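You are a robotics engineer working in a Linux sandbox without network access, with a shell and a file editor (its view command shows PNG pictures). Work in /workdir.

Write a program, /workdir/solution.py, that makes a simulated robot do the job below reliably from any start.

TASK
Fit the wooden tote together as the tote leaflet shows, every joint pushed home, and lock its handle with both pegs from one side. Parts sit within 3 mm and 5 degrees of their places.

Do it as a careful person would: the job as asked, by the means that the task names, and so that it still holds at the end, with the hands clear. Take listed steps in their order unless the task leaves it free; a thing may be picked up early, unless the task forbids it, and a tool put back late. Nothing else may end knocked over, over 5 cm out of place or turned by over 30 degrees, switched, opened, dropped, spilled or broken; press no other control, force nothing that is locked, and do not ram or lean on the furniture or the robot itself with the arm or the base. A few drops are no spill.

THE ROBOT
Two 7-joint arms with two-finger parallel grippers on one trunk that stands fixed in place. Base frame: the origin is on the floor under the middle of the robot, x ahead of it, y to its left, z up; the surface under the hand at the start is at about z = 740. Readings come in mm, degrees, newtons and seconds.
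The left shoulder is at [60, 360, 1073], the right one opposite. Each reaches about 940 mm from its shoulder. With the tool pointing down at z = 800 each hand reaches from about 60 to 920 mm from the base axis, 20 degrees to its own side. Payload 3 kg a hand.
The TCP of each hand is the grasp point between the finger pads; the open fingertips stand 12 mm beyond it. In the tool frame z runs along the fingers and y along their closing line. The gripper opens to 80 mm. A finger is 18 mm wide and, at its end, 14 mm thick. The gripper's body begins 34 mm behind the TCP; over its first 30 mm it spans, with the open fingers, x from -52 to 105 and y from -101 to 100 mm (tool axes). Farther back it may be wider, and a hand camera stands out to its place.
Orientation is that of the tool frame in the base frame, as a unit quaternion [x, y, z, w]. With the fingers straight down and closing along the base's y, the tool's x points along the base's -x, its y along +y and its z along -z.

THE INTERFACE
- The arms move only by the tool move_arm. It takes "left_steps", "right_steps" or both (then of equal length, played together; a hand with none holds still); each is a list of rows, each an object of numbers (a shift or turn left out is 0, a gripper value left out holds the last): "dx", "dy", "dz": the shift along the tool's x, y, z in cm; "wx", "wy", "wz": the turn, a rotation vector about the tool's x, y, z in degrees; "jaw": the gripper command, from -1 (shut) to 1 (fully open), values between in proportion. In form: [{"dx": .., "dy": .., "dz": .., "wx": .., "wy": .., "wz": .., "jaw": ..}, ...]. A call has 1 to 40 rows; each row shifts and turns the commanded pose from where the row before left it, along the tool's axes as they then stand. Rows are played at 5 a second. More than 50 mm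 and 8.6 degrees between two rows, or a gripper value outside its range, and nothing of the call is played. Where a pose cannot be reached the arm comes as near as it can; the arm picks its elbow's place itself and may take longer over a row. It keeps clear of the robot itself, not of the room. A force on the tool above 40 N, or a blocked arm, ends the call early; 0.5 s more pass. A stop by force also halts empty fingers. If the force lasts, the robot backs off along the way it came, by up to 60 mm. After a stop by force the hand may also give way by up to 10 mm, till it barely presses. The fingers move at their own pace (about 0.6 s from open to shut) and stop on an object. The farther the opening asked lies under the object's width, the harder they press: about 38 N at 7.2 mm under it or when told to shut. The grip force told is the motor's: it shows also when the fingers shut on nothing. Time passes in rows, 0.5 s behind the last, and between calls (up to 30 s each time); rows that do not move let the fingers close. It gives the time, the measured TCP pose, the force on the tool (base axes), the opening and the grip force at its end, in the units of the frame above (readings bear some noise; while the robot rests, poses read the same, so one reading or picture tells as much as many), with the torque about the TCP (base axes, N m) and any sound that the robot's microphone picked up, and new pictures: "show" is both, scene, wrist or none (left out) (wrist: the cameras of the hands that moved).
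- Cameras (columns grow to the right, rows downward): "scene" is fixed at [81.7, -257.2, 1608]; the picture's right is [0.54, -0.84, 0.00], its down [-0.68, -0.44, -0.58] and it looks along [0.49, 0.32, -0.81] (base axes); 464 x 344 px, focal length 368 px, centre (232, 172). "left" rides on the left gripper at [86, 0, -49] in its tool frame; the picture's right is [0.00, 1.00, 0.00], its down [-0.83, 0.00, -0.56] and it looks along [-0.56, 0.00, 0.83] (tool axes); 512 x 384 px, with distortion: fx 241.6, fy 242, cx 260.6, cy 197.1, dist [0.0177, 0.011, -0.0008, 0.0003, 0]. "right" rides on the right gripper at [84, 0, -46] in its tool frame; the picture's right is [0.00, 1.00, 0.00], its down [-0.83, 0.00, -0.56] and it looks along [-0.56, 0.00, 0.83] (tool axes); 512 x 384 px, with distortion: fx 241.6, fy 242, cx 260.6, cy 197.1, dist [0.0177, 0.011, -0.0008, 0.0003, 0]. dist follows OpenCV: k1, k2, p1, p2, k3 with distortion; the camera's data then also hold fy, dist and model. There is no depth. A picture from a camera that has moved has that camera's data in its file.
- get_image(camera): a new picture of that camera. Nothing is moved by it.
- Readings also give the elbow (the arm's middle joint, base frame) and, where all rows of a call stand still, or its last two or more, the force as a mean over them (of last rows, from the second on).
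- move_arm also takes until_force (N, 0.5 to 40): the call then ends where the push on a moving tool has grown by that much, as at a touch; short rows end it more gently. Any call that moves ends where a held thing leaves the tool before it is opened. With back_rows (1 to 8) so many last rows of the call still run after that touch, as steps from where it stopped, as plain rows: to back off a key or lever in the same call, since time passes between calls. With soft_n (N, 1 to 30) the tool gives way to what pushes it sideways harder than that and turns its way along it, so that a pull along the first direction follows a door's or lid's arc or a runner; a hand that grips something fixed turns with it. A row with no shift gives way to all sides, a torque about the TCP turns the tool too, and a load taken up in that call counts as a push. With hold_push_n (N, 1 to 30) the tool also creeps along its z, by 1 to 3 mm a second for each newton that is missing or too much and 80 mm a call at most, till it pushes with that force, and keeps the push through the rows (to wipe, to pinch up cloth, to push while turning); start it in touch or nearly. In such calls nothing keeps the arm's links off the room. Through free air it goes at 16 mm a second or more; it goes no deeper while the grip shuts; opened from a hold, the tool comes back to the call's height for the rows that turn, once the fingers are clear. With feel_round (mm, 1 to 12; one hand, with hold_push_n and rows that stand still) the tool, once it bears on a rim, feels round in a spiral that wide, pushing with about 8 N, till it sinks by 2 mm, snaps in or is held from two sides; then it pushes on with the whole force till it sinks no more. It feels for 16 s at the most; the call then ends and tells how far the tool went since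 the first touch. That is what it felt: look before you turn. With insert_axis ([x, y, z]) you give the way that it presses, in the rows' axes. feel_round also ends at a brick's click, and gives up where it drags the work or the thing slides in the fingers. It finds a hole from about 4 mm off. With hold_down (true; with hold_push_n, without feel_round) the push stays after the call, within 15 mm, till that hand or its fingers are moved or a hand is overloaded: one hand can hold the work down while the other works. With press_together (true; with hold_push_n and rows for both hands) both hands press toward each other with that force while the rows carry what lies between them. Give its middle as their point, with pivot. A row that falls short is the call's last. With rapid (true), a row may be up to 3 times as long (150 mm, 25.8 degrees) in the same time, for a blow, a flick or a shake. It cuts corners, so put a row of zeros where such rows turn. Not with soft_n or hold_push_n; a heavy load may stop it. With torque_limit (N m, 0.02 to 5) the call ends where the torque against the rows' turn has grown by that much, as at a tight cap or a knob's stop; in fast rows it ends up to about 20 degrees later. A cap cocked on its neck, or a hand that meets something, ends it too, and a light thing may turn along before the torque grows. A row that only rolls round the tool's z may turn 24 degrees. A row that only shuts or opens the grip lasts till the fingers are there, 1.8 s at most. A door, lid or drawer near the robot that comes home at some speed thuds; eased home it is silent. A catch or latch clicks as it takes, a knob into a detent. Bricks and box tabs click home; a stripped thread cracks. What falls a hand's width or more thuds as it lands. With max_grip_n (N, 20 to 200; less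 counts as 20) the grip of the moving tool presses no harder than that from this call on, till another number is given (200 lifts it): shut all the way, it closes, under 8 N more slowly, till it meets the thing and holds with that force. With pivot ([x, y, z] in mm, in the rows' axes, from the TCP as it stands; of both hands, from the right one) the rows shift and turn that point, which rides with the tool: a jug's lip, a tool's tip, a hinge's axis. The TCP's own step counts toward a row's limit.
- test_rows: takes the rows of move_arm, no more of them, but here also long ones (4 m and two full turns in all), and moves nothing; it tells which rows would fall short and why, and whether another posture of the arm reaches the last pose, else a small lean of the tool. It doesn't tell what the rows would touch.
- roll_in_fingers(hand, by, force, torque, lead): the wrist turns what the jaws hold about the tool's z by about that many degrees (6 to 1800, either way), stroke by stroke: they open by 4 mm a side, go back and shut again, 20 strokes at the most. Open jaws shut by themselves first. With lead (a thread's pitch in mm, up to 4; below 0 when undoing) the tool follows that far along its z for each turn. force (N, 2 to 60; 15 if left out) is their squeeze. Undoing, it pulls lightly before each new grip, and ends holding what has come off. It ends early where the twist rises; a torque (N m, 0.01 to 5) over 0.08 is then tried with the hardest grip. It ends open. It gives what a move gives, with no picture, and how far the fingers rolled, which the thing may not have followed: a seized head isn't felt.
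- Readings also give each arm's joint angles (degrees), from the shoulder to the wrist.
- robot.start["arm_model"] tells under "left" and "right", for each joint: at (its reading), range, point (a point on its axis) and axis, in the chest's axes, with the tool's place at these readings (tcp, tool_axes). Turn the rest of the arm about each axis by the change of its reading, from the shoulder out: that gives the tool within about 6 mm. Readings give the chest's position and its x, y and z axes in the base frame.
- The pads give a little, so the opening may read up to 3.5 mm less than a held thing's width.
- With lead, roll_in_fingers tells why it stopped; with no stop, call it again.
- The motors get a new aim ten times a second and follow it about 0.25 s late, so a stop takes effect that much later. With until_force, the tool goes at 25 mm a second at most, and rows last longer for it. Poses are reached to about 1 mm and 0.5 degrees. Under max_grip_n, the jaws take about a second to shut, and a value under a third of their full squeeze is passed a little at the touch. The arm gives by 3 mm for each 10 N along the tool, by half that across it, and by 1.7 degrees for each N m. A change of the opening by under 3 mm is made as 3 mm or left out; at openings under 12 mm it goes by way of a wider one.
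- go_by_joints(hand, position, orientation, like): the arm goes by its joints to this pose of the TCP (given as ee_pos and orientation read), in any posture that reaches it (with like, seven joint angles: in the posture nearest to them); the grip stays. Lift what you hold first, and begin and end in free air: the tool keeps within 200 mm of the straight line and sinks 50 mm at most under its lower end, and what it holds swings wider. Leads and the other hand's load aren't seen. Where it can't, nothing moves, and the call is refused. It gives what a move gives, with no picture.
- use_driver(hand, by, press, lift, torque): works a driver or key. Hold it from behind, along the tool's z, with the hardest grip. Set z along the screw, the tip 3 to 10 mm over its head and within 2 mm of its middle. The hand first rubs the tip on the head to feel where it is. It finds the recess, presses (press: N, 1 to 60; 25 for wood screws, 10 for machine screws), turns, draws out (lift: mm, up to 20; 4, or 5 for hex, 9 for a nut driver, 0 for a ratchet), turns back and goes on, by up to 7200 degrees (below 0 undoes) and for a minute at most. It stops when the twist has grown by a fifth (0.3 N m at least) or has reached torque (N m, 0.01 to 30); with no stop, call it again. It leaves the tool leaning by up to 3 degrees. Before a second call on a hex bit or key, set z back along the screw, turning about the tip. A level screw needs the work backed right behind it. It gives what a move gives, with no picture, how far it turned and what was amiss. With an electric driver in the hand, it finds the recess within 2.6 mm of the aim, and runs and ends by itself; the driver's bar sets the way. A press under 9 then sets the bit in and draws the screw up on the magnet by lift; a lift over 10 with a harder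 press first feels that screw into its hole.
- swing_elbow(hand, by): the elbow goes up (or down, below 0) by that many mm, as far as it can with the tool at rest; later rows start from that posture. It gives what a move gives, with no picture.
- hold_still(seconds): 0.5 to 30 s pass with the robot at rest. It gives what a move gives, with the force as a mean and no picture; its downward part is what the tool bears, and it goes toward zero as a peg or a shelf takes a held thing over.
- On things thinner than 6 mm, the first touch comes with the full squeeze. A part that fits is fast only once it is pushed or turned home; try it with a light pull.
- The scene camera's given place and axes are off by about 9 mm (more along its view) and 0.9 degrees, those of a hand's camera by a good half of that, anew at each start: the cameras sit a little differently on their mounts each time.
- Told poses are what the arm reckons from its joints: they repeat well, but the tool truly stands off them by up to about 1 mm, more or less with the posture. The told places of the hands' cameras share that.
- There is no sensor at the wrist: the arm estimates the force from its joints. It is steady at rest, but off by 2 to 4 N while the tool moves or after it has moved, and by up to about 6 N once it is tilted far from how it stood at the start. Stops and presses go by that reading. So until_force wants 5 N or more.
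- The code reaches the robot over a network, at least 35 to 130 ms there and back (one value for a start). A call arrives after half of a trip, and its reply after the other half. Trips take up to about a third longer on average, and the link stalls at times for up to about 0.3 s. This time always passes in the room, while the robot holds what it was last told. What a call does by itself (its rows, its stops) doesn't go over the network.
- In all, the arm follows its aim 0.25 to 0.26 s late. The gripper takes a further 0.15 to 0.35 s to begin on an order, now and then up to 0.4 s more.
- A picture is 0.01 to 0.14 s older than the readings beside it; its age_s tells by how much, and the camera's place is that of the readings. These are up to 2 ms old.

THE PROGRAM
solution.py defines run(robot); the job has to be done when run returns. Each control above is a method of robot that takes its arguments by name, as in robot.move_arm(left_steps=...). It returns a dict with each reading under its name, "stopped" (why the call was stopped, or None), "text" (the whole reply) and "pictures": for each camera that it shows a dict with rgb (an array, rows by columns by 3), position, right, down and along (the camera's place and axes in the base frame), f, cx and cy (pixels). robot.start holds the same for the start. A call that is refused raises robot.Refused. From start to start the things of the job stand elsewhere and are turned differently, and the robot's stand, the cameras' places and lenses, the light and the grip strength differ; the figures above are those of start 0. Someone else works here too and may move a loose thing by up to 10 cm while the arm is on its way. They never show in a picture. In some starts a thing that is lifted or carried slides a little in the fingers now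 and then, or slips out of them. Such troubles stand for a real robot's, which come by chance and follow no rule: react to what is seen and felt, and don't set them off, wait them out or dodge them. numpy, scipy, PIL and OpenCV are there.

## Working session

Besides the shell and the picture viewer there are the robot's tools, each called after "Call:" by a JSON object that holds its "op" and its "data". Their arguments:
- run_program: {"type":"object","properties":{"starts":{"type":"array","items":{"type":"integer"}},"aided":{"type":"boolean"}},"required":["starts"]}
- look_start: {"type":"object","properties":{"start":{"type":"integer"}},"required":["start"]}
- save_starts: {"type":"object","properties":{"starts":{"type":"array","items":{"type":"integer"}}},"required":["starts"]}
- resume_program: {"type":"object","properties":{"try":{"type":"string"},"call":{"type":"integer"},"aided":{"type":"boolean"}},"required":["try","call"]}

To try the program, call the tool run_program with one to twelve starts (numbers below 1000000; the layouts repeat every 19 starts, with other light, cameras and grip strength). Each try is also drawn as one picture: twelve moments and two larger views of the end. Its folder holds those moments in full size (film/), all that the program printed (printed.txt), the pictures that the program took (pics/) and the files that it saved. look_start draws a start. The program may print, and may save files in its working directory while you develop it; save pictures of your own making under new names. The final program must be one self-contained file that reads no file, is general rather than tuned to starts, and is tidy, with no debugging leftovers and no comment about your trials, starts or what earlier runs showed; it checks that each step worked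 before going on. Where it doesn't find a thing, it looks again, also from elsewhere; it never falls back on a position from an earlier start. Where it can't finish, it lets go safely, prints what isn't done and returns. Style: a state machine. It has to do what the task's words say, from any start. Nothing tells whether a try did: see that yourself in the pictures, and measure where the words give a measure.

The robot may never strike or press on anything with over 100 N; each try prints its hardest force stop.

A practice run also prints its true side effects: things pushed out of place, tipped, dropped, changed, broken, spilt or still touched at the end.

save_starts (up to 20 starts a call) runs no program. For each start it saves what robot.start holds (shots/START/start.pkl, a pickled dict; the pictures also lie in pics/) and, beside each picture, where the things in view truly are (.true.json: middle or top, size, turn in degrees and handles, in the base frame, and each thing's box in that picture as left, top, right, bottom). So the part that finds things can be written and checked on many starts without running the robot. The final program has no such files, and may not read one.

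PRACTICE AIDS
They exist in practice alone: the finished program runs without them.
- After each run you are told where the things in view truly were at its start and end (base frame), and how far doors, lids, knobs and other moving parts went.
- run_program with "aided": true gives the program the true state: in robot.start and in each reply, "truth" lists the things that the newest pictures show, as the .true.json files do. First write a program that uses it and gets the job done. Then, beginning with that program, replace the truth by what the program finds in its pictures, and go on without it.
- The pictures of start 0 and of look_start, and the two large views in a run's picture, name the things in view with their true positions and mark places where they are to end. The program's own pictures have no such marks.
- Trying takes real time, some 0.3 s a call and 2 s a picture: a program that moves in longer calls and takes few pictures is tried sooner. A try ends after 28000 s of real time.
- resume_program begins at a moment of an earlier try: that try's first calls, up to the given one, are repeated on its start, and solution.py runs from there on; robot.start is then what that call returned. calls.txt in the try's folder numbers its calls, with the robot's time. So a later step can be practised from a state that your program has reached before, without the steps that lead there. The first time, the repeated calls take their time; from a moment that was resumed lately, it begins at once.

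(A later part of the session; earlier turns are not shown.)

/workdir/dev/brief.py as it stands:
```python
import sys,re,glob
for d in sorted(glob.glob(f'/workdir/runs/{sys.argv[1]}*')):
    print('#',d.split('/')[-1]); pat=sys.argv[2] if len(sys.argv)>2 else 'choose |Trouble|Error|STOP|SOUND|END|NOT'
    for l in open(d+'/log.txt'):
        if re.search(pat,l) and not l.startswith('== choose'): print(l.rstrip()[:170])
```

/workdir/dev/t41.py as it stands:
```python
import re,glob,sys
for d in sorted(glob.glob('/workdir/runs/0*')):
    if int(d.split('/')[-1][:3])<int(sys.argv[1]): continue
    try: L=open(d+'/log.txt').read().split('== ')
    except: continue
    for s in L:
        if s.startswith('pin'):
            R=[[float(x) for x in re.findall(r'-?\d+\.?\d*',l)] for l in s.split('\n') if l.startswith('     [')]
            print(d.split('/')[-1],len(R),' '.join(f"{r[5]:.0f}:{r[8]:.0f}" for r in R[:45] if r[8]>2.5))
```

Call:
{"op": "run_program", "data": {"starts": [108,109,110,111,112,113,114,115,116,117,118,119], "aided": true}}

```text
start 108: the program ran to its end; ended at 890 s after 541 calls; force stops 0; side effects: none; picture: runs/051_start108/film.png
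truly, at the start (base frame, mm): tote floor middle [529.0, 172.0, 749.0], turned -146.0 degrees; tote end middle [646.0, 535.0, 819.0], turned 18.0 degrees; tote side middle [652.0, -161.0, 788.0], turned -96.0 degrees; tote divider middle [678.0, 436.0, 788.0], turned 18.0 degrees; locking peg middle [566.0, -158.0, 760.0], turned 72.0 degrees; tote end middle [662.0, 486.0, 819.0], turned 18.0 degrees; tote side middle [704.0, -167.0, 788.0], turned -96.0 degrees; tote divider middle [693.0, 388.0, 788.0], turned 18.0 degrees; locking peg middle [551.0, -205.0, 760.0], turned 72.0 degrees; tote lid middle [761.0, 211.0, 756.0], turned -13.0 degrees; tote handle middle [792.0, -25.0, 755.0], turned -85.0 degrees; peg rest middle [562.0, -183.0, 750.0], turned -108.0 degrees; wing nut middle [559.0, -380.0, 752.0], turned 110.0 degrees; short board stand middle [678.0, -164.0, 758.0], turned -6.0 degrees; round spacer middle [632.0, -385.0, 750.0], turned 90.0 degrees; wing nut middle [559.0, -455.0, 752.0], turned 110.0 degrees
truly, at the end (base frame, mm): tote floor middle [528.0, 172.0, 749.0], turned -146.0 degrees; tote end middle [445.0, 116.0, 817.0], turned 124.0 degrees; tote side middle [500.0, 214.0, 786.0], turned 34.0 degrees; tote divider middle [559.0, 194.0, 786.0], turned -56.0 degrees; locking peg middle [566.0, -158.0, 760.0], turned 72.0 degrees; tote end middle [611.0, 228.0, 817.0], turned -56.0 degrees; tote side middle [555.0, 131.0, 786.0], turned 34.0 degrees; tote divider middle [496.0, 151.0, 786.0], turned -56.0 degrees; locking peg middle [551.0, -205.0, 760.0], turned 72.0 degrees; tote handle middle [821.0, -21.0, 753.0], turned -83.0 degrees; wing nut middle [559.0, -455.0, 752.0], turned 110.0 degrees; wing nut middle [559.0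, -380.0, 752.0], turned 110.0 degrees
Trouble: the divider slipped out of the fingers.
Trouble: the lid slipped out of the fingers.
Trouble: the hand was stopped as it rose.
Trouble: there is no way to bring the handle.
Trouble: there is no way to bring the handle.
Trouble: there is no way to bring the handle.
Not fitted: handle, peg, peg.

start 109: the program ran to its end; ended at 761 s after 498 calls; force stops 1, the hardest at 40 N; side effects: none; picture: runs/051_start109/film.png
truly, at the start (base frame, mm): tote floor middle [529.0, 81.0, 749.0], turned 147.0 degrees; tote end middle [596.0, 418.0, 819.0], turned -25.0 degrees; tote side middle [649.0, -163.0, 788.0], turned -88.0 degrees; tote divider middle [551.0, 324.0, 788.0], turned -25.0 degrees; locking peg middle [535.0, -133.0, 760.0], turned 57.0 degrees; tote end middle [574.0, 371.0, 819.0], turned -25.0 degrees; tote side middle [701.0, -162.0, 788.0], turned -88.0 degrees; tote divider middle [530.0, 279.0, 788.0], turned -25.0 degrees; locking peg middle [509.0, -174.0, 760.0], turned 57.0 degrees; tote lid middle [739.0, 274.0, 756.0], turned -4.0 degrees; tote handle middle [815.0, -31.0, 755.0], turned -92.0 degrees; wing nut middle [559.0, -430.0, 752.0], turned 110.0 degrees; round spacer middle [632.0, -435.0, 750.0], turned 90.0 degrees; peg rest middle [525.0, -155.0, 750.0], turned -123.0 degrees; short board stand middle [675.0, -163.0, 758.0], turned 2.0 degrees; round spacer middle [702.0, -435.0, 750.0], turned 90.0 degrees
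truly, at the end (base frame, mm): tote floor middle [532.0, 84.0, 749.0], turned 147.0 degrees; tote end middle [448.0, 138.0, 817.0], turned 57.0 degrees; tote side middle [505.0, 42.0, 786.0], turned 147.0 degrees; tote divider middle [500.0, 104.0, 786.0], turned 57.0 degrees; locking peg middle [612.0, 24.0, 878.0], turned 147.0 degrees; tote end middle [616.0, 29.0, 817.0], turned -123.0 degrees; tote side middle [559.0, 125.0, 786.0], turned 147.0 degrees; tote divider middle [563.0, 63.0, 786.0], turned 57.0 degrees; locking peg middle [445.0, 134.0, 877.0], turned 147.0 degrees; tote lid middle [532.0, 84.0, 824.0], turned -33.0 degrees; tote handle middle [531.0, 84.0, 878.0], turned -33.0 degrees; wing nut middle [559.0, -430.0, 752.0], turned 110.0 degrees

start 110: the program ran to its end; ended at 804 s after 525 calls; force stops 0; side effects: none; picture: runs/051_start110/film.png
truly, at the start (base frame, mm): tote floor middle [700.0, 171.0, 749.0], turned -90.0 degrees; tote end middle [648.0, 501.0, 819.0], turned -33.0 degrees; tote side middle [705.0, -153.0, 788.0], turned -93.0 degrees; tote divider middle [592.0, 414.0, 788.0], turned -33.0 degrees; locking peg middle [597.0, -108.0, 760.0], turned 79.0 degrees; tote end middle [620.0, 457.0, 819.0], turned -33.0 degrees; tote side middle [757.0, -156.0, 788.0], turned -93.0 degrees; tote divider middle [565.0, 372.0, 788.0], turned -33.0 degrees; locking peg middle [588.0, -156.0, 760.0], turned 79.0 degrees; tote lid middle [832.0, 240.0, 756.0], turned 0.0 degrees; tote handle middle [503.0, 61.0, 755.0], turned -88.0 degrees; peg rest middle [595.0, -133.0, 750.0], turned -101.0 degrees; wing nut middle [609.0, -380.0, 752.0], turned 110.0 degrees; round spacer middle [682.0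, -385.0, 750.0], turned 90.0 degrees; wing nut middle [609.0, -455.0, 752.0], turned 110.0 degrees; short board stand middle [731.0, -155.0, 758.0], turned -3.0 degrees
truly, at the end (base frame, mm): tote floor middle [630.0, 146.0, 749.0], turned -79.0 degrees; tote end middle [610.0, 244.0, 817.0], turned -169.0 degrees; tote side middle [679.0, 156.0, 786.0], turned -79.0 degrees; tote divider middle [622.0, 183.0, 786.0], turned 11.0 degrees; locking peg middle [644.0, 46.0, 877.0], turned 101.0 degrees; tote end middle [650.0, 48.0, 817.0], turned -169.0 degrees; tote side middle [581.0, 136.0, 786.0], turned -79.0 degrees; tote divider middle [637.0, 109.0, 786.0], turned -169.0 degrees; locking peg middle [605.0, 243.0, 877.0], turned 101.0 degrees; tote lid middle [629.0, 146.0, 824.0], turned 102.0 degrees; tote handle middle [630.0, 146.0, 878.0], turned -79.0 degrees

start 111: the program ran to its end; ended at 904 s after 619 calls; force stops 0; side effects: none; picture: runs/051_start111/film.png
truly, at the start (base frame, mm): tote floor middle [530.0, 275.0, 749.0], turned 6.0 degrees; tote end middle [597.0, 576.0, 819.0], turned 31.0 degrees; tote side middle [695.0, -117.0, 788.0], turned -92.0 degrees; tote divider middle [650.0, 487.0, 788.0], turned 31.0 degrees; locking peg middle [580.0, -87.0, 760.0], turned 52.0 degrees; tote end middle [624.0, 532.0, 819.0], turned 31.0 degrees; tote side middle [747.0, -118.0, 788.0], turned -92.0 degrees; tote divider middle [676.0, 444.0, 788.0], turned 31.0 degrees; locking peg middle [550.0, -126.0, 760.0], turned 52.0 degrees; tote lid middle [768.0, 333.0, 756.0], turned -98.0 degrees; tote handle middle [826.0, 92.0, 755.0], turned -86.0 degrees; wing nut middle [609.0, -330.0, 752.0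], turned 110.0 degrees; peg rest middle [568.0, -109.0, 750.0], turned -128.0 degrees; round spacer middle [682.0, -335.0, 750.0], turned 90.0 degrees; wing nut middle [609.0, -405.0, 752.0], turned 110.0 degrees; short board stand middle [721.0, -117.0, 758.0], turned -2.0 degrees
truly, at the end (base frame, mm): tote floor middle [531.0, 279.0, 749.0], turned 7.0 degrees; tote end middle [631.0, 291.0, 817.0], turned 97.0 degrees; tote side middle [526.0, 329.0, 786.0], turned -173.0 degrees; tote divider middle [569.0, 284.0, 786.0], turned -83.0 degrees; locking peg middle [631.0, 285.0, 877.0], turned -173.0 degrees; tote end middle [432.0, 268.0, 817.0], turned 97.0 degrees; tote side middle [537.0, 230.0, 786.0], turned -173.0 degrees; tote divider middle [493.0, 275.0, 786.0], turned -83.0 degrees; locking peg middle [433.0, 262.0, 877.0], turned -173.0 degrees; tote lid middle [530.0, 280.0, 824.0], turned 6.0 degrees; tote handle middle [531.0, 279.0, 878.0], turned -173.0 degrees
Trouble: the divider did not go in.

start 112: the program ran to its end; ended at 1175 s after 703 calls; force stops 0; side effects: none; picture: runs/051_start112/film.png
truly, at the start (base frame, mm): tote floor middle [527.0, 168.0, 749.0], turned 97.0 degrees; tote end middle [610.0, 504.0, 819.0], turned -23.0 degrees; tote side middle [658.0, -144.0, 788.0], turned -87.0 degrees; tote divider middle [570.0, 408.0, 788.0], turned -23.0 degrees; locking peg middle [464.0, -51.0, 760.0], turned 59.0 degrees; tote end middle [590.0, 456.0, 819.0], turned -23.0 degrees; tote side middle [710.0, -142.0, 788.0], turned -87.0 degrees; tote divider middle [551.0, 362.0, 788.0], turned -23.0 degrees; locking peg middle [439.0, -93.0, 760.0], turned 59.0 degrees; tote lid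 middle [754.0, 235.0, 756.0], turned -6.0 degrees; tote handle middle [781.0, -115.0, 755.0], turned -83.0 degrees; wing nut middle [559.0, -380.0, 752.0], turned 110.0 degrees; round spacer middle [632.0, -385.0, 750.0], turned 90.0 degrees; round spacer middle [702.0, -385.0, 750.0], turned 90.0 degrees; short board stand middle [684.0, -143.0, 758.0], turned 3.0 degrees; round spacer middle [632.0, -455.0, 750.0], turned 90.0 degrees
truly, at the end (base frame, mm): tote floor middle [554.0, 180.0, 749.0], turned 95.0 degrees; tote end middle [545.0, 280.0, 817.0], turned 5.0 degrees; tote side middle [604.0, 185.0, 786.0], turned -85.0 degrees; tote divider middle [551.0, 218.0, 786.0], turned 5.0 degrees; locking peg middle [557.0, 80.0, 877.0], turned 95.0 degrees; tote end middle [564.0, 80.0, 817.0], turned 5.0 degrees; tote side middle [504.0, 176.0, 786.0], turned -85.0 degrees; tote divider middle [558.0, 143.0, 786.0], turned -175.0 degrees; locking peg middle [539.0, 280.0, 877.0], turned 95.0 degrees; tote lid middle [554.0, 180.0, 824.0], turned 95.0 degrees; tote handle middle [555.0, 181.0, 878.0], turned -85.0 degrees; wing nut middle [559.0, -455.0, 752.0], turned 110.0 degrees; wing nut middle [559.0, -380.0, 752.0], turned 110.0 degrees
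Trouble: not all of the kit is found.
Trouble: not all of the kit is found.
Trouble: not all of the kit is found.
Trouble: not all of the kit is found.

start 113: the program ran to its end; ended at 792 s after 548 calls; force stops 0; side effects: none; picture: runs/051_start113/film.png
truly, at the start (base frame, mm): tote floor middle [546.0, 217.0, 749.0], turned -164.0 degrees; tote end middle [604.0, 528.0, 819.0], turned 2.0 degrees; tote side middle [654.0, -130.0, 788.0], turned -88.0 degrees; tote divider middle [608.0, 424.0, 788.0], turned 2.0 degrees; locking peg middle [543.0, -85.0, 760.0], turned 86.0 degrees; tote end middle [606.0, 476.0, 819.0], turned 2.0 degrees; tote side middle [706.0, -129.0, 788.0], turned -88.0 degrees; tote divider middle [610.0, 374.0, 788.0], turned 2.0 degrees; locking peg middle [540.0, -134.0, 760.0], turned 86.0 degrees; tote lid middle [779.0, 329.0, 756.0], turned 1.0 degrees; tote handle middle [790.0, -4.0, 755.0], turned -96.0 degrees; wing nut middle [559.0, -380.0, 752.0], turned 110.0 degrees; round spacer middle [632.0, -385.0, 750.0], turned 90.0 degrees; peg rest middle [544.0, -110.0, 750.0], turned -94.0 degrees; short board stand middle [680.0, -129.0, 758.0], turned 2.0 degrees; round spacer middle [702.0, -385.0, 750.0], turned 90.0 degrees
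truly, at the end (base frame, mm): tote floor middle [547.0, 217.0, 749.0], turned -164.0 degrees; tote end middle [451.0, 189.0, 817.0], turned 106.0 degrees; tote side middle [533.0, 265.0, 786.0], turned 16.0 degrees; tote divider middle [511.0, 206.0, 786.0], turned -74.0 degrees; locking peg middle [646.0, 240.0, 877.0], turned -164.0 degrees; tote end middle [643.0, 245.0, 817.0], turned -74.0 degrees; tote side middle [561.0, 169.0, 786.0], turned 16.0 degrees; tote divider middle [584.0, 228.0, 786.0], turned -74.0 degrees; locking peg middle [453.0, 183.0, 877.0], turned -164.0 degrees; tote lid middle [547.0, 217.0, 824.0], turned -164.0 degrees; tote handle middle [548.0, 218.0, 878.0], turned -164.0 degrees

start 114: the program ran to its end; ended at 799 s after 548 calls; force stops 0; side effects: none; picture: runs/051_start114/film.png
truly, at the start (base frame, mm): tote floor middle [545.0, 139.0, 749.0], turned -162.0 degrees; tote end middle [640.0, 558.0, 819.0], turned -26.0 degrees; tote side middle [651.0, -138.0, 788.0], turned -87.0 degrees; tote divider middle [594.0, 465.0, 788.0], turned -26.0 degrees; locking peg middle [466.0, -100.0, 760.0], turned 88.0 degrees; tote end middle [617.0, 511.0, 819.0], turned -26.0 degrees; tote side middle [703.0, -136.0, 788.0], turned -87.0 degrees; tote divider middle [572.0, 420.0, 788.0], turned -26.0 degrees; locking peg middle [465.0, -149.0, 760.0], turned 88.0 degrees; tote lid middle [759.0, 242.0, 756.0], turned 6.0 degrees; tote handle middle [776.0, -18.0, 755.0], turned 90.0 degrees; wing nut middle [559.0, -380.0, 752.0], turned 110.0 degrees; round spacer middle [632.0, -385.0, 750.0], turned 90.0 degrees; wing nut middle [559.0, -455.0, 752.0], turned 110.0 degrees; round spacer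 middle [632.0, -455.0, 750.0], turned 90.0 degrees; round spacer middle [702.0, -385.0, 750.0], turned 90.0 degrees
truly, at the end (base frame, mm): tote floor middle [546.0, 137.0, 749.0], turned -161.0 degrees; tote end middle [642.0, 169.0, 817.0], turned 109.0 degrees; tote side middle [563.0, 90.0, 786.0], turned -162.0 degrees; tote divider middle [510.0, 125.0, 786.0], turned -71.0 degrees; locking peg middle [449.0, 111.0, 877.0], turned 19.0 degrees; tote end middle [452.0, 106.0, 817.0], turned 109.0 degrees; tote side middle [531.0, 185.0, 786.0], turned 19.0 degrees; tote divider middle [582.0, 149.0, 786.0], turned -71.0 degrees; locking peg middle [640.0, 174.0, 877.0], turned 19.0 degrees; tote lid middle [546.0, 136.0, 824.0], turned 18.0 degrees; tote handle middle [546.0, 137.0, 878.0], turned -162.0 degrees; wing nut middle [559.0, -455.0, 752.0], turned 110.0 degrees; wing nut middle [559.0, -380.0, 752.0], turned 110.0 degrees
Trouble: the lid slipped out of the fingers.

start 115: the program ran to its end; ended at 730 s after 485 calls; force stops 0; side effects: none; picture: runs/051_start115/film.png
truly, at the start (base frame, mm): tote floor middle [518.0, 208.0, 749.0], turned 64.0 degrees; tote end middle [528.0, 658.0, 819.0], turned 6.0 degrees; tote side middle [645.0, -42.0, 788.0], turned -88.0 degrees; tote divider middle [538.0, 554.0, 788.0], turned 6.0 degrees; locking peg middle [478.0, 4.0, 760.0], turned 88.0 degrees; tote end middle [533.0, 606.0, 819.0], turned 6.0 degrees; tote side middle [697.0, -40.0, 788.0], turned -88.0 degrees; tote divider middle [543.0, 504.0, 788.0], turned 6.0 degrees; locking peg middle [476.0, -45.0, 760.0], turned 88.0 degrees; tote lid middle [749.0, 299.0, 756.0], turned -45.0 degrees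; tote handle middle [800.0, -78.0, 755.0], turned 84.0 degrees; wing nut middle [559.0, -280.0, 752.0], turned 110.0 degrees; round spacer middle [632.0, -285.0, 750.0], turned 90.0 degrees; round spacer middle [702.0, -285.0, 750.0], turned 90.0 degrees; wing nut middle [559.0, -355.0, 752.0], turned 110.0 degrees; round spacer middle [632.0, -355.0, 750.0], turned 90.0 degrees
truly, at the end (base frame, mm): tote floor middle [518.0, 209.0, 749.0], turned 64.0 degrees; tote end middle [561.0, 300.0, 817.0], turned 154.0 degrees; tote side middle [563.0, 188.0, 786.0], turned -116.0 degrees; tote divider middle [501.0, 175.0, 786.0], turned -26.0 degrees; locking peg middle [567.0, 297.0, 877.0], turned -116.0 degrees; tote end middle [474.0, 119.0, 817.0], turned 154.0 degrees; tote side middle [473.0, 231.0, 786.0], turned -116.0 degrees; tote divider middle [534.0, 244.0, 786.0], turned -26.0 degrees; locking peg middle [480.0, 117.0, 877.0], turned -116.0 degrees; tote lid middle [518.0, 209.0, 824.0], turned -116.0 degrees; tote handle middle [518.0, 210.0, 878.0], turned 64.0 degrees

start 116: the program ran to its end; ended at 757 s after 494 calls; force stops 0; side effects: none; picture: runs/051_start116/film.png
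truly, at the start (base frame, mm): tote floor middle [440.0, 216.0, 749.0], turned 27.0 degrees; tote end middle [607.0, 651.0, 819.0], turned -21.0 degrees; tote side middle [644.0, -5.0, 788.0], turned -88.0 degrees; tote divider middle [570.0, 554.0, 788.0], turned -21.0 degrees; locking peg middle [496.0, 10.0, 760.0], turned 74.0 degrees; tote end middle [589.0, 603.0, 819.0], turned -21.0 degrees; tote side middle [696.0, -4.0, 788.0], turned -88.0 degrees; tote divider middle [552.0, 508.0, 788.0], turned -21.0 degrees; locking peg middle [482.0, -37.0, 760.0], turned 74.0 degrees; tote lid middle [736.0, 364.0, 756.0], turned -28.0 degrees; tote handle middle [761.0, 24.0, 755.0], turned -93.0 degrees; peg rest middle [492.0, -15.0, 750.0], turned -106.0 degrees; wing nut middle [559.0, -280.0, 752.0], turned 110.0 degrees; short board stand middle [670.0, -4.0, 758.0], turned 2.0 degrees; round spacer middle [632.0, -285.0, 750.0], turned 90.0 degrees; round spacer middle [702.0, -285.0, 750.0], turned 90.0 degrees
truly, at the end (base frame, mm): tote floor middle [441.0, 215.0, 749.0], turned 27.0 degrees; tote end middle [352.0, 169.0, 817.0], turned 117.0 degrees; tote side middle [418.0, 260.0, 786.0], turned 27.0 degrees; tote divider middle [475.0, 233.0, 786.0], turned -62.0 degrees; locking peg middle [350.0, 175.0, 877.0], turned 28.0 degrees; tote end middle [530.0, 261.0, 817.0], turned 117.0 degrees; tote side middle [464.0, 171.0, 786.0], turned -153.0 degrees; tote divider middle [407.0, 198.0, 786.0], turned -63.0 degrees; locking peg middle [528.0, 267.0, 877.0], turned 28.0 degrees; tote lid middle [441.0, 216.0, 824.0], turned 27.0 degrees; tote handle middle [442.0, 215.0, 878.0], turned 27.0 degrees

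start 117: the program ran to its end; ended at 704 s after 447 calls; force stops 0; side effects: none; picture: runs/051_start117/film.png
truly, at the start (base frame, mm): tote floor middle [594.0, 193.0, 749.0], turned -85.0 degrees; tote end middle [655.0, 546.0, 819.0], turned 11.0 degrees; tote side middle [658.0, -154.0, 788.0], turned -91.0 degrees; tote divider middle [674.0, 444.0, 788.0], turned 11.0 degrees; locking peg middle [579.0, -81.0, 760.0], turned 53.0 degrees; tote end middle [665.0, 495.0, 819.0], turned 11.0 degrees; tote side middle [710.0, -155.0, 788.0], turned -91.0 degrees; tote divider middle [683.0, 395.0, 788.0], turned 11.0 degrees; locking peg middle [550.0, -120.0, 760.0], turned 53.0 degrees; tote lid middle [743.0, 260.0, 756.0], turned -3.0 degrees; tote handle middle [793.0, -30.0, 755.0], turned -92.0 degrees; peg rest middle [567.0, -102.0, 750.0], turned -127.0 degrees; short board stand middle [684.0, -154.0, 758.0], turned -1.0 degrees; wing nut middle [559.0, -380.0, 752.0], turned 110.0 degrees; round spacer middle [632.0, -385.0, 750.0], turned 90.0 degrees; round spacer middle [702.0, -385.0, 750.0], turned 90.0 degrees
truly, at the end (base frame, mm): tote floor middle [593.0, 193.0, 749.0], turned -85.0 degrees; tote end middle [602.0, 94.0, 817.0], turned -175.0 degrees; tote side middle [459.0, 164.0, 768.0], turned -90.0 degrees; tote divider middle [674.0, 444.0, 788.0], turned 11.0 degrees; locking peg middle [579.0, -81.0, 760.0], turned 53.0 degrees; tote end middle [584.0, 293.0, 817.0], turned -175.0 degrees; tote side middle [543.0, 189.0, 786.0], turned -85.0 degrees; tote divider middle [683.0, 395.0, 788.0], turned 11.0 degrees; locking peg middle [550.0, -120.0, 760.0], turned 53.0 degrees; tote lid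 middle [743.0, 260.0, 756.0], turned -3.0 degrees; tote handle middle [793.0, -30.0, 755.0], turned -92.0 degrees; wing nut middle [559.0, -455.0, 752.0], turned 110.0 degrees; wing nut middle [559.0, -380.0, 752.0], turned 110.0 degrees
Trouble: the side did not go in.
Trouble: the side did not go in.
Trouble: there is no way to bring the side.
Trouble: there is no way to bring the side.
Trouble: there is no way to bring the side.
Not fitted: side, divider, divider, lid, handle, peg, peg.

start 118: the program ran to its end; ended at 730 s after 517 calls; force stops 0; side effects: none; picture: runs/051_start118/film.png
truly, at the start (base frame, mm): tote floor middle [561.0, 32.0, 749.0], turned -47.0 degrees; tote end middle [586.0, 491.0, 819.0], turned 0.0 degrees; tote side middle [649.0, -222.0, 788.0], turned -91.0 degrees; tote divider middle [586.0, 387.0, 788.0], turned 0.0 degrees; locking peg middle [555.0, -185.0, 760.0], turned 79.0 degrees; tote end middle [586.0, 439.0, 819.0], turned 0.0 degrees; tote side middle [701.0, -222.0, 788.0], turned -91.0 degrees; tote divider middle [585.0, 337.0, 788.0], turned 0.0 degrees; locking peg middle [546.0, -233.0, 760.0], turned 79.0 degrees; tote lid middle [742.0, 275.0, 756.0], turned -13.0 degrees; tote handle middle [798.0, -22.0, 755.0], turned -88.0 degrees; wing nut middle [559.0, -430.0, 752.0], turned 110.0 degrees; peg rest middle [554.0, -210.0, 750.0], turned -101.0 degrees; wing nut middle [559.0, -505.0, 752.0], turned 110.0 degrees; round spacer middle [632.0, -435.0, 750.0], turned 90.0 degrees; round spacer middle [632.0, -505.0, 750.0], turned 90.0 degrees
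truly, at the end (base frame, mm): tote floor middle [564.0, 34.0, 749.0], turned -47.0 degrees; tote end middle [633.0, -39.0, 817.0], turned -137.0 degrees; tote side middle [527.0, 0.0, 786.0], turned 133.0 degrees; tote divider middle [538.0, 62.0, 786.0], turned 43.0 degrees; locking peg middle [628.0, -43.0, 877.0], turned 133.0 degrees; tote end middle [496.0, 107.0, 817.0], turned -137.0 degrees; tote side middle [600.0, 68.0, 786.0], turned -47.0 degrees; tote divider middle [590.0, 6.0, 786.0], turned 43.0 degrees; locking peg middle [491.0, 103.0, 877.0], turned 133.0 degrees; tote lid middle [563.0, 34.0, 824.0], turned -47.0 degrees; tote handle middle [564.0, 34.0, 878.0], turned -47.0 degrees; wing nut middle [559.0, -430.0, 752.0], turned 110.0 degrees

start 119: the program ran to its end; ended at 792 s after 515 calls; force stops 0; side effects: none; picture: runs/051_start119/film.png
truly, at the start (base frame, mm): tote floor middle [585.0, 162.0, 749.0], turned 29.0 degrees; tote end middle [672.0, 570.0, 819.0], turned -21.0 degrees; tote side middle [708.0, -29.0, 788.0], turned -84.0 degrees; tote divider middle [634.0, 473.0, 788.0], turned -21.0 degrees; locking peg middle [621.0, -109.0, 760.0], turned 65.0 degrees; tote end middle [653.0, 521.0, 819.0], turned -21.0 degrees; tote side middle [760.0, -24.0, 788.0], turned -84.0 degrees; tote divider middle [616.0, 426.0, 788.0], turned -21.0 degrees; locking peg middle [600.0, -153.0, 760.0], turned 65.0 degrees; tote lid middle [810.0, 394.0, 756.0], turned 179.0 degrees; tote handle middle [851.0, -106.0, 755.0], turned 86.0 degrees; wing nut middle [609.0, -380.0, 752.0], turned 110.0 degrees; round spacer middle [682.0, -385.0, 750.0], turned 90.0 degrees; wing nut middle [609.0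, -455.0, 752.0], turned 110.0 degrees; round spacer middle [682.0, -455.0, 750.0], turned 90.0 degrees; peg rest middle [613.0, -133.0, 750.0], turned -115.0 degrees
truly, at the end (base frame, mm): tote floor middle [586.0, 159.0, 749.0], turned 30.0 degrees; tote end middle [673.0, 209.0, 817.0], turned 120.0 degrees; tote side middle [611.0, 116.0, 786.0], turned 30.0 degrees; tote divider middle [619.0, 178.0, 786.0], turned -60.0 degrees; locking peg middle [496.0, 115.0, 877.0], turned 30.0 degrees; tote end middle [499.0, 110.0, 817.0], turned 120.0 degrees; tote side middle [561.0, 203.0, 786.0], turned 30.0 degrees; tote divider middle [553.0, 141.0, 786.0], turned -61.0 degrees; locking peg middle [671.0, 214.0, 877.0], turned 30.0 degrees; tote lid middle [587.0, 159.0, 824.0], turned -150.0 degrees; tote handle middle [586.0, 160.0, 878.0], turned 30.0 degrees
```

```bash
cd /workdir && python dev/brief.py 051 'drag |Error|SOUND|NOT|LOST|relay|^== press' | cut -c1-120; python dev/t41.py 51 | cut -c1-150
```

```text
# 051_start108
LOST divider [752.  406.7 855.2] yaw -162.65 tilt [ 9.62 -0.95] from [693.84 387.99 758.83] yaw 17.56 tilt [ 0.41 -0.76]
LOST lid [760.5 211.  857.8] yaw 31.58 tilt [-0.28  0.16] from [760.36 211.37 745.36] yaw -13.14 tilt [ 0.   -0.11]
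LOST handle [777.8 -26.7 946.8] yaw -85.19 tilt [ -0.06 -10.02] from [791.98 -25.35 754.89] yaw -85.02 tilt [-0.04 -0.02
# 051_start109
== drag t=446.0 real=645
drag handle right [-12.5   21.65   0.  ]
# 051_start110
== drag t=31.3 real=349
drag floor left [-51.96 -30.     0.  ]
== drag t=89.3 real=605
drag floor left [-25.   0.   0.]
== press t=652.0 real=1257
# 051_start111
== press t=731.4 real=1022
== press t=859.7 real=1180
# 051_start112
== drag t=478.1 real=784
drag floor left [21.65 12.5   0.  ]
# 051_start113
== press t=628.6 real=1280
# 051_start114
LOST lid [760.5 242.1 808.7] yaw 156.64 tilt [14.45  0.26] from [759.18 242.19 746.07] yaw 6.27 tilt [ 0.03 -0.  ]
== press t=755.9 real=1036
# 051_start115
# 051_start116
== press t=598.5 real=807
# 051_start117
# 051_start118
== press t=586.6 real=785
# 051_start119
== press t=292.6 real=434
== press t=745.4 real=1001
051_start109 29 15:3 13:3 11:3 9:3 7:3 5:4 3:4 2:3 -1:3 -2:6 -3:8 -3:7
051_start109 26 -2:6 -3:9 -3:7
051_start110 18 21:5 21:3
051_start110 30 19:3 17:4 16:4 13:4 12:5 10:5 8:4 6:4 4:4 2:4 -0:4 -2:4 -2:9 -2:5
051_start111 31 62:3 62:6 62:7 21:4 20:5
051_start111 18 22:6
051_start112 28 -3:6 -5:7 -5:4
051_start112 27 -3:5 -4:7 -4:4
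051_start113 36 64:3 64:6 64:4 64:7 38:3 36:3 2:3 0:5 0:9 0:6
051_start113 39 63:3 62:6 62:5 -2:3 -2:6 -3:8 -2:4
051_start114 28 -2:5 -4:6 -5:7 -4:3
051_start114 31 21:3 14:3 11:3 10:4 8:4 6:4 4:5 2:4 -0:5 -2:6 -2:9 -2:4
051_start115 29 8:3 6:3 4:4 2:4 -0:3 -3:3 -3:8
051_start115 36 63:6 62:6 50:3 -2:9 -1:6
051_start116 22 63:3 51:4 35:3 32:4 25:3 24:4 22:5 22:4
051_start116 26 -1:3 -2:8
051_start118 22 20:4 18:4 16:5 13:4 11:5 11:4
051_start118 26 -1:4 -2:7 -2:5
051_start119 30 41:3 40:5 38:6 -4:4 -5:7 -5:4
051_start119 26 0:5 -0:8 0:4
```

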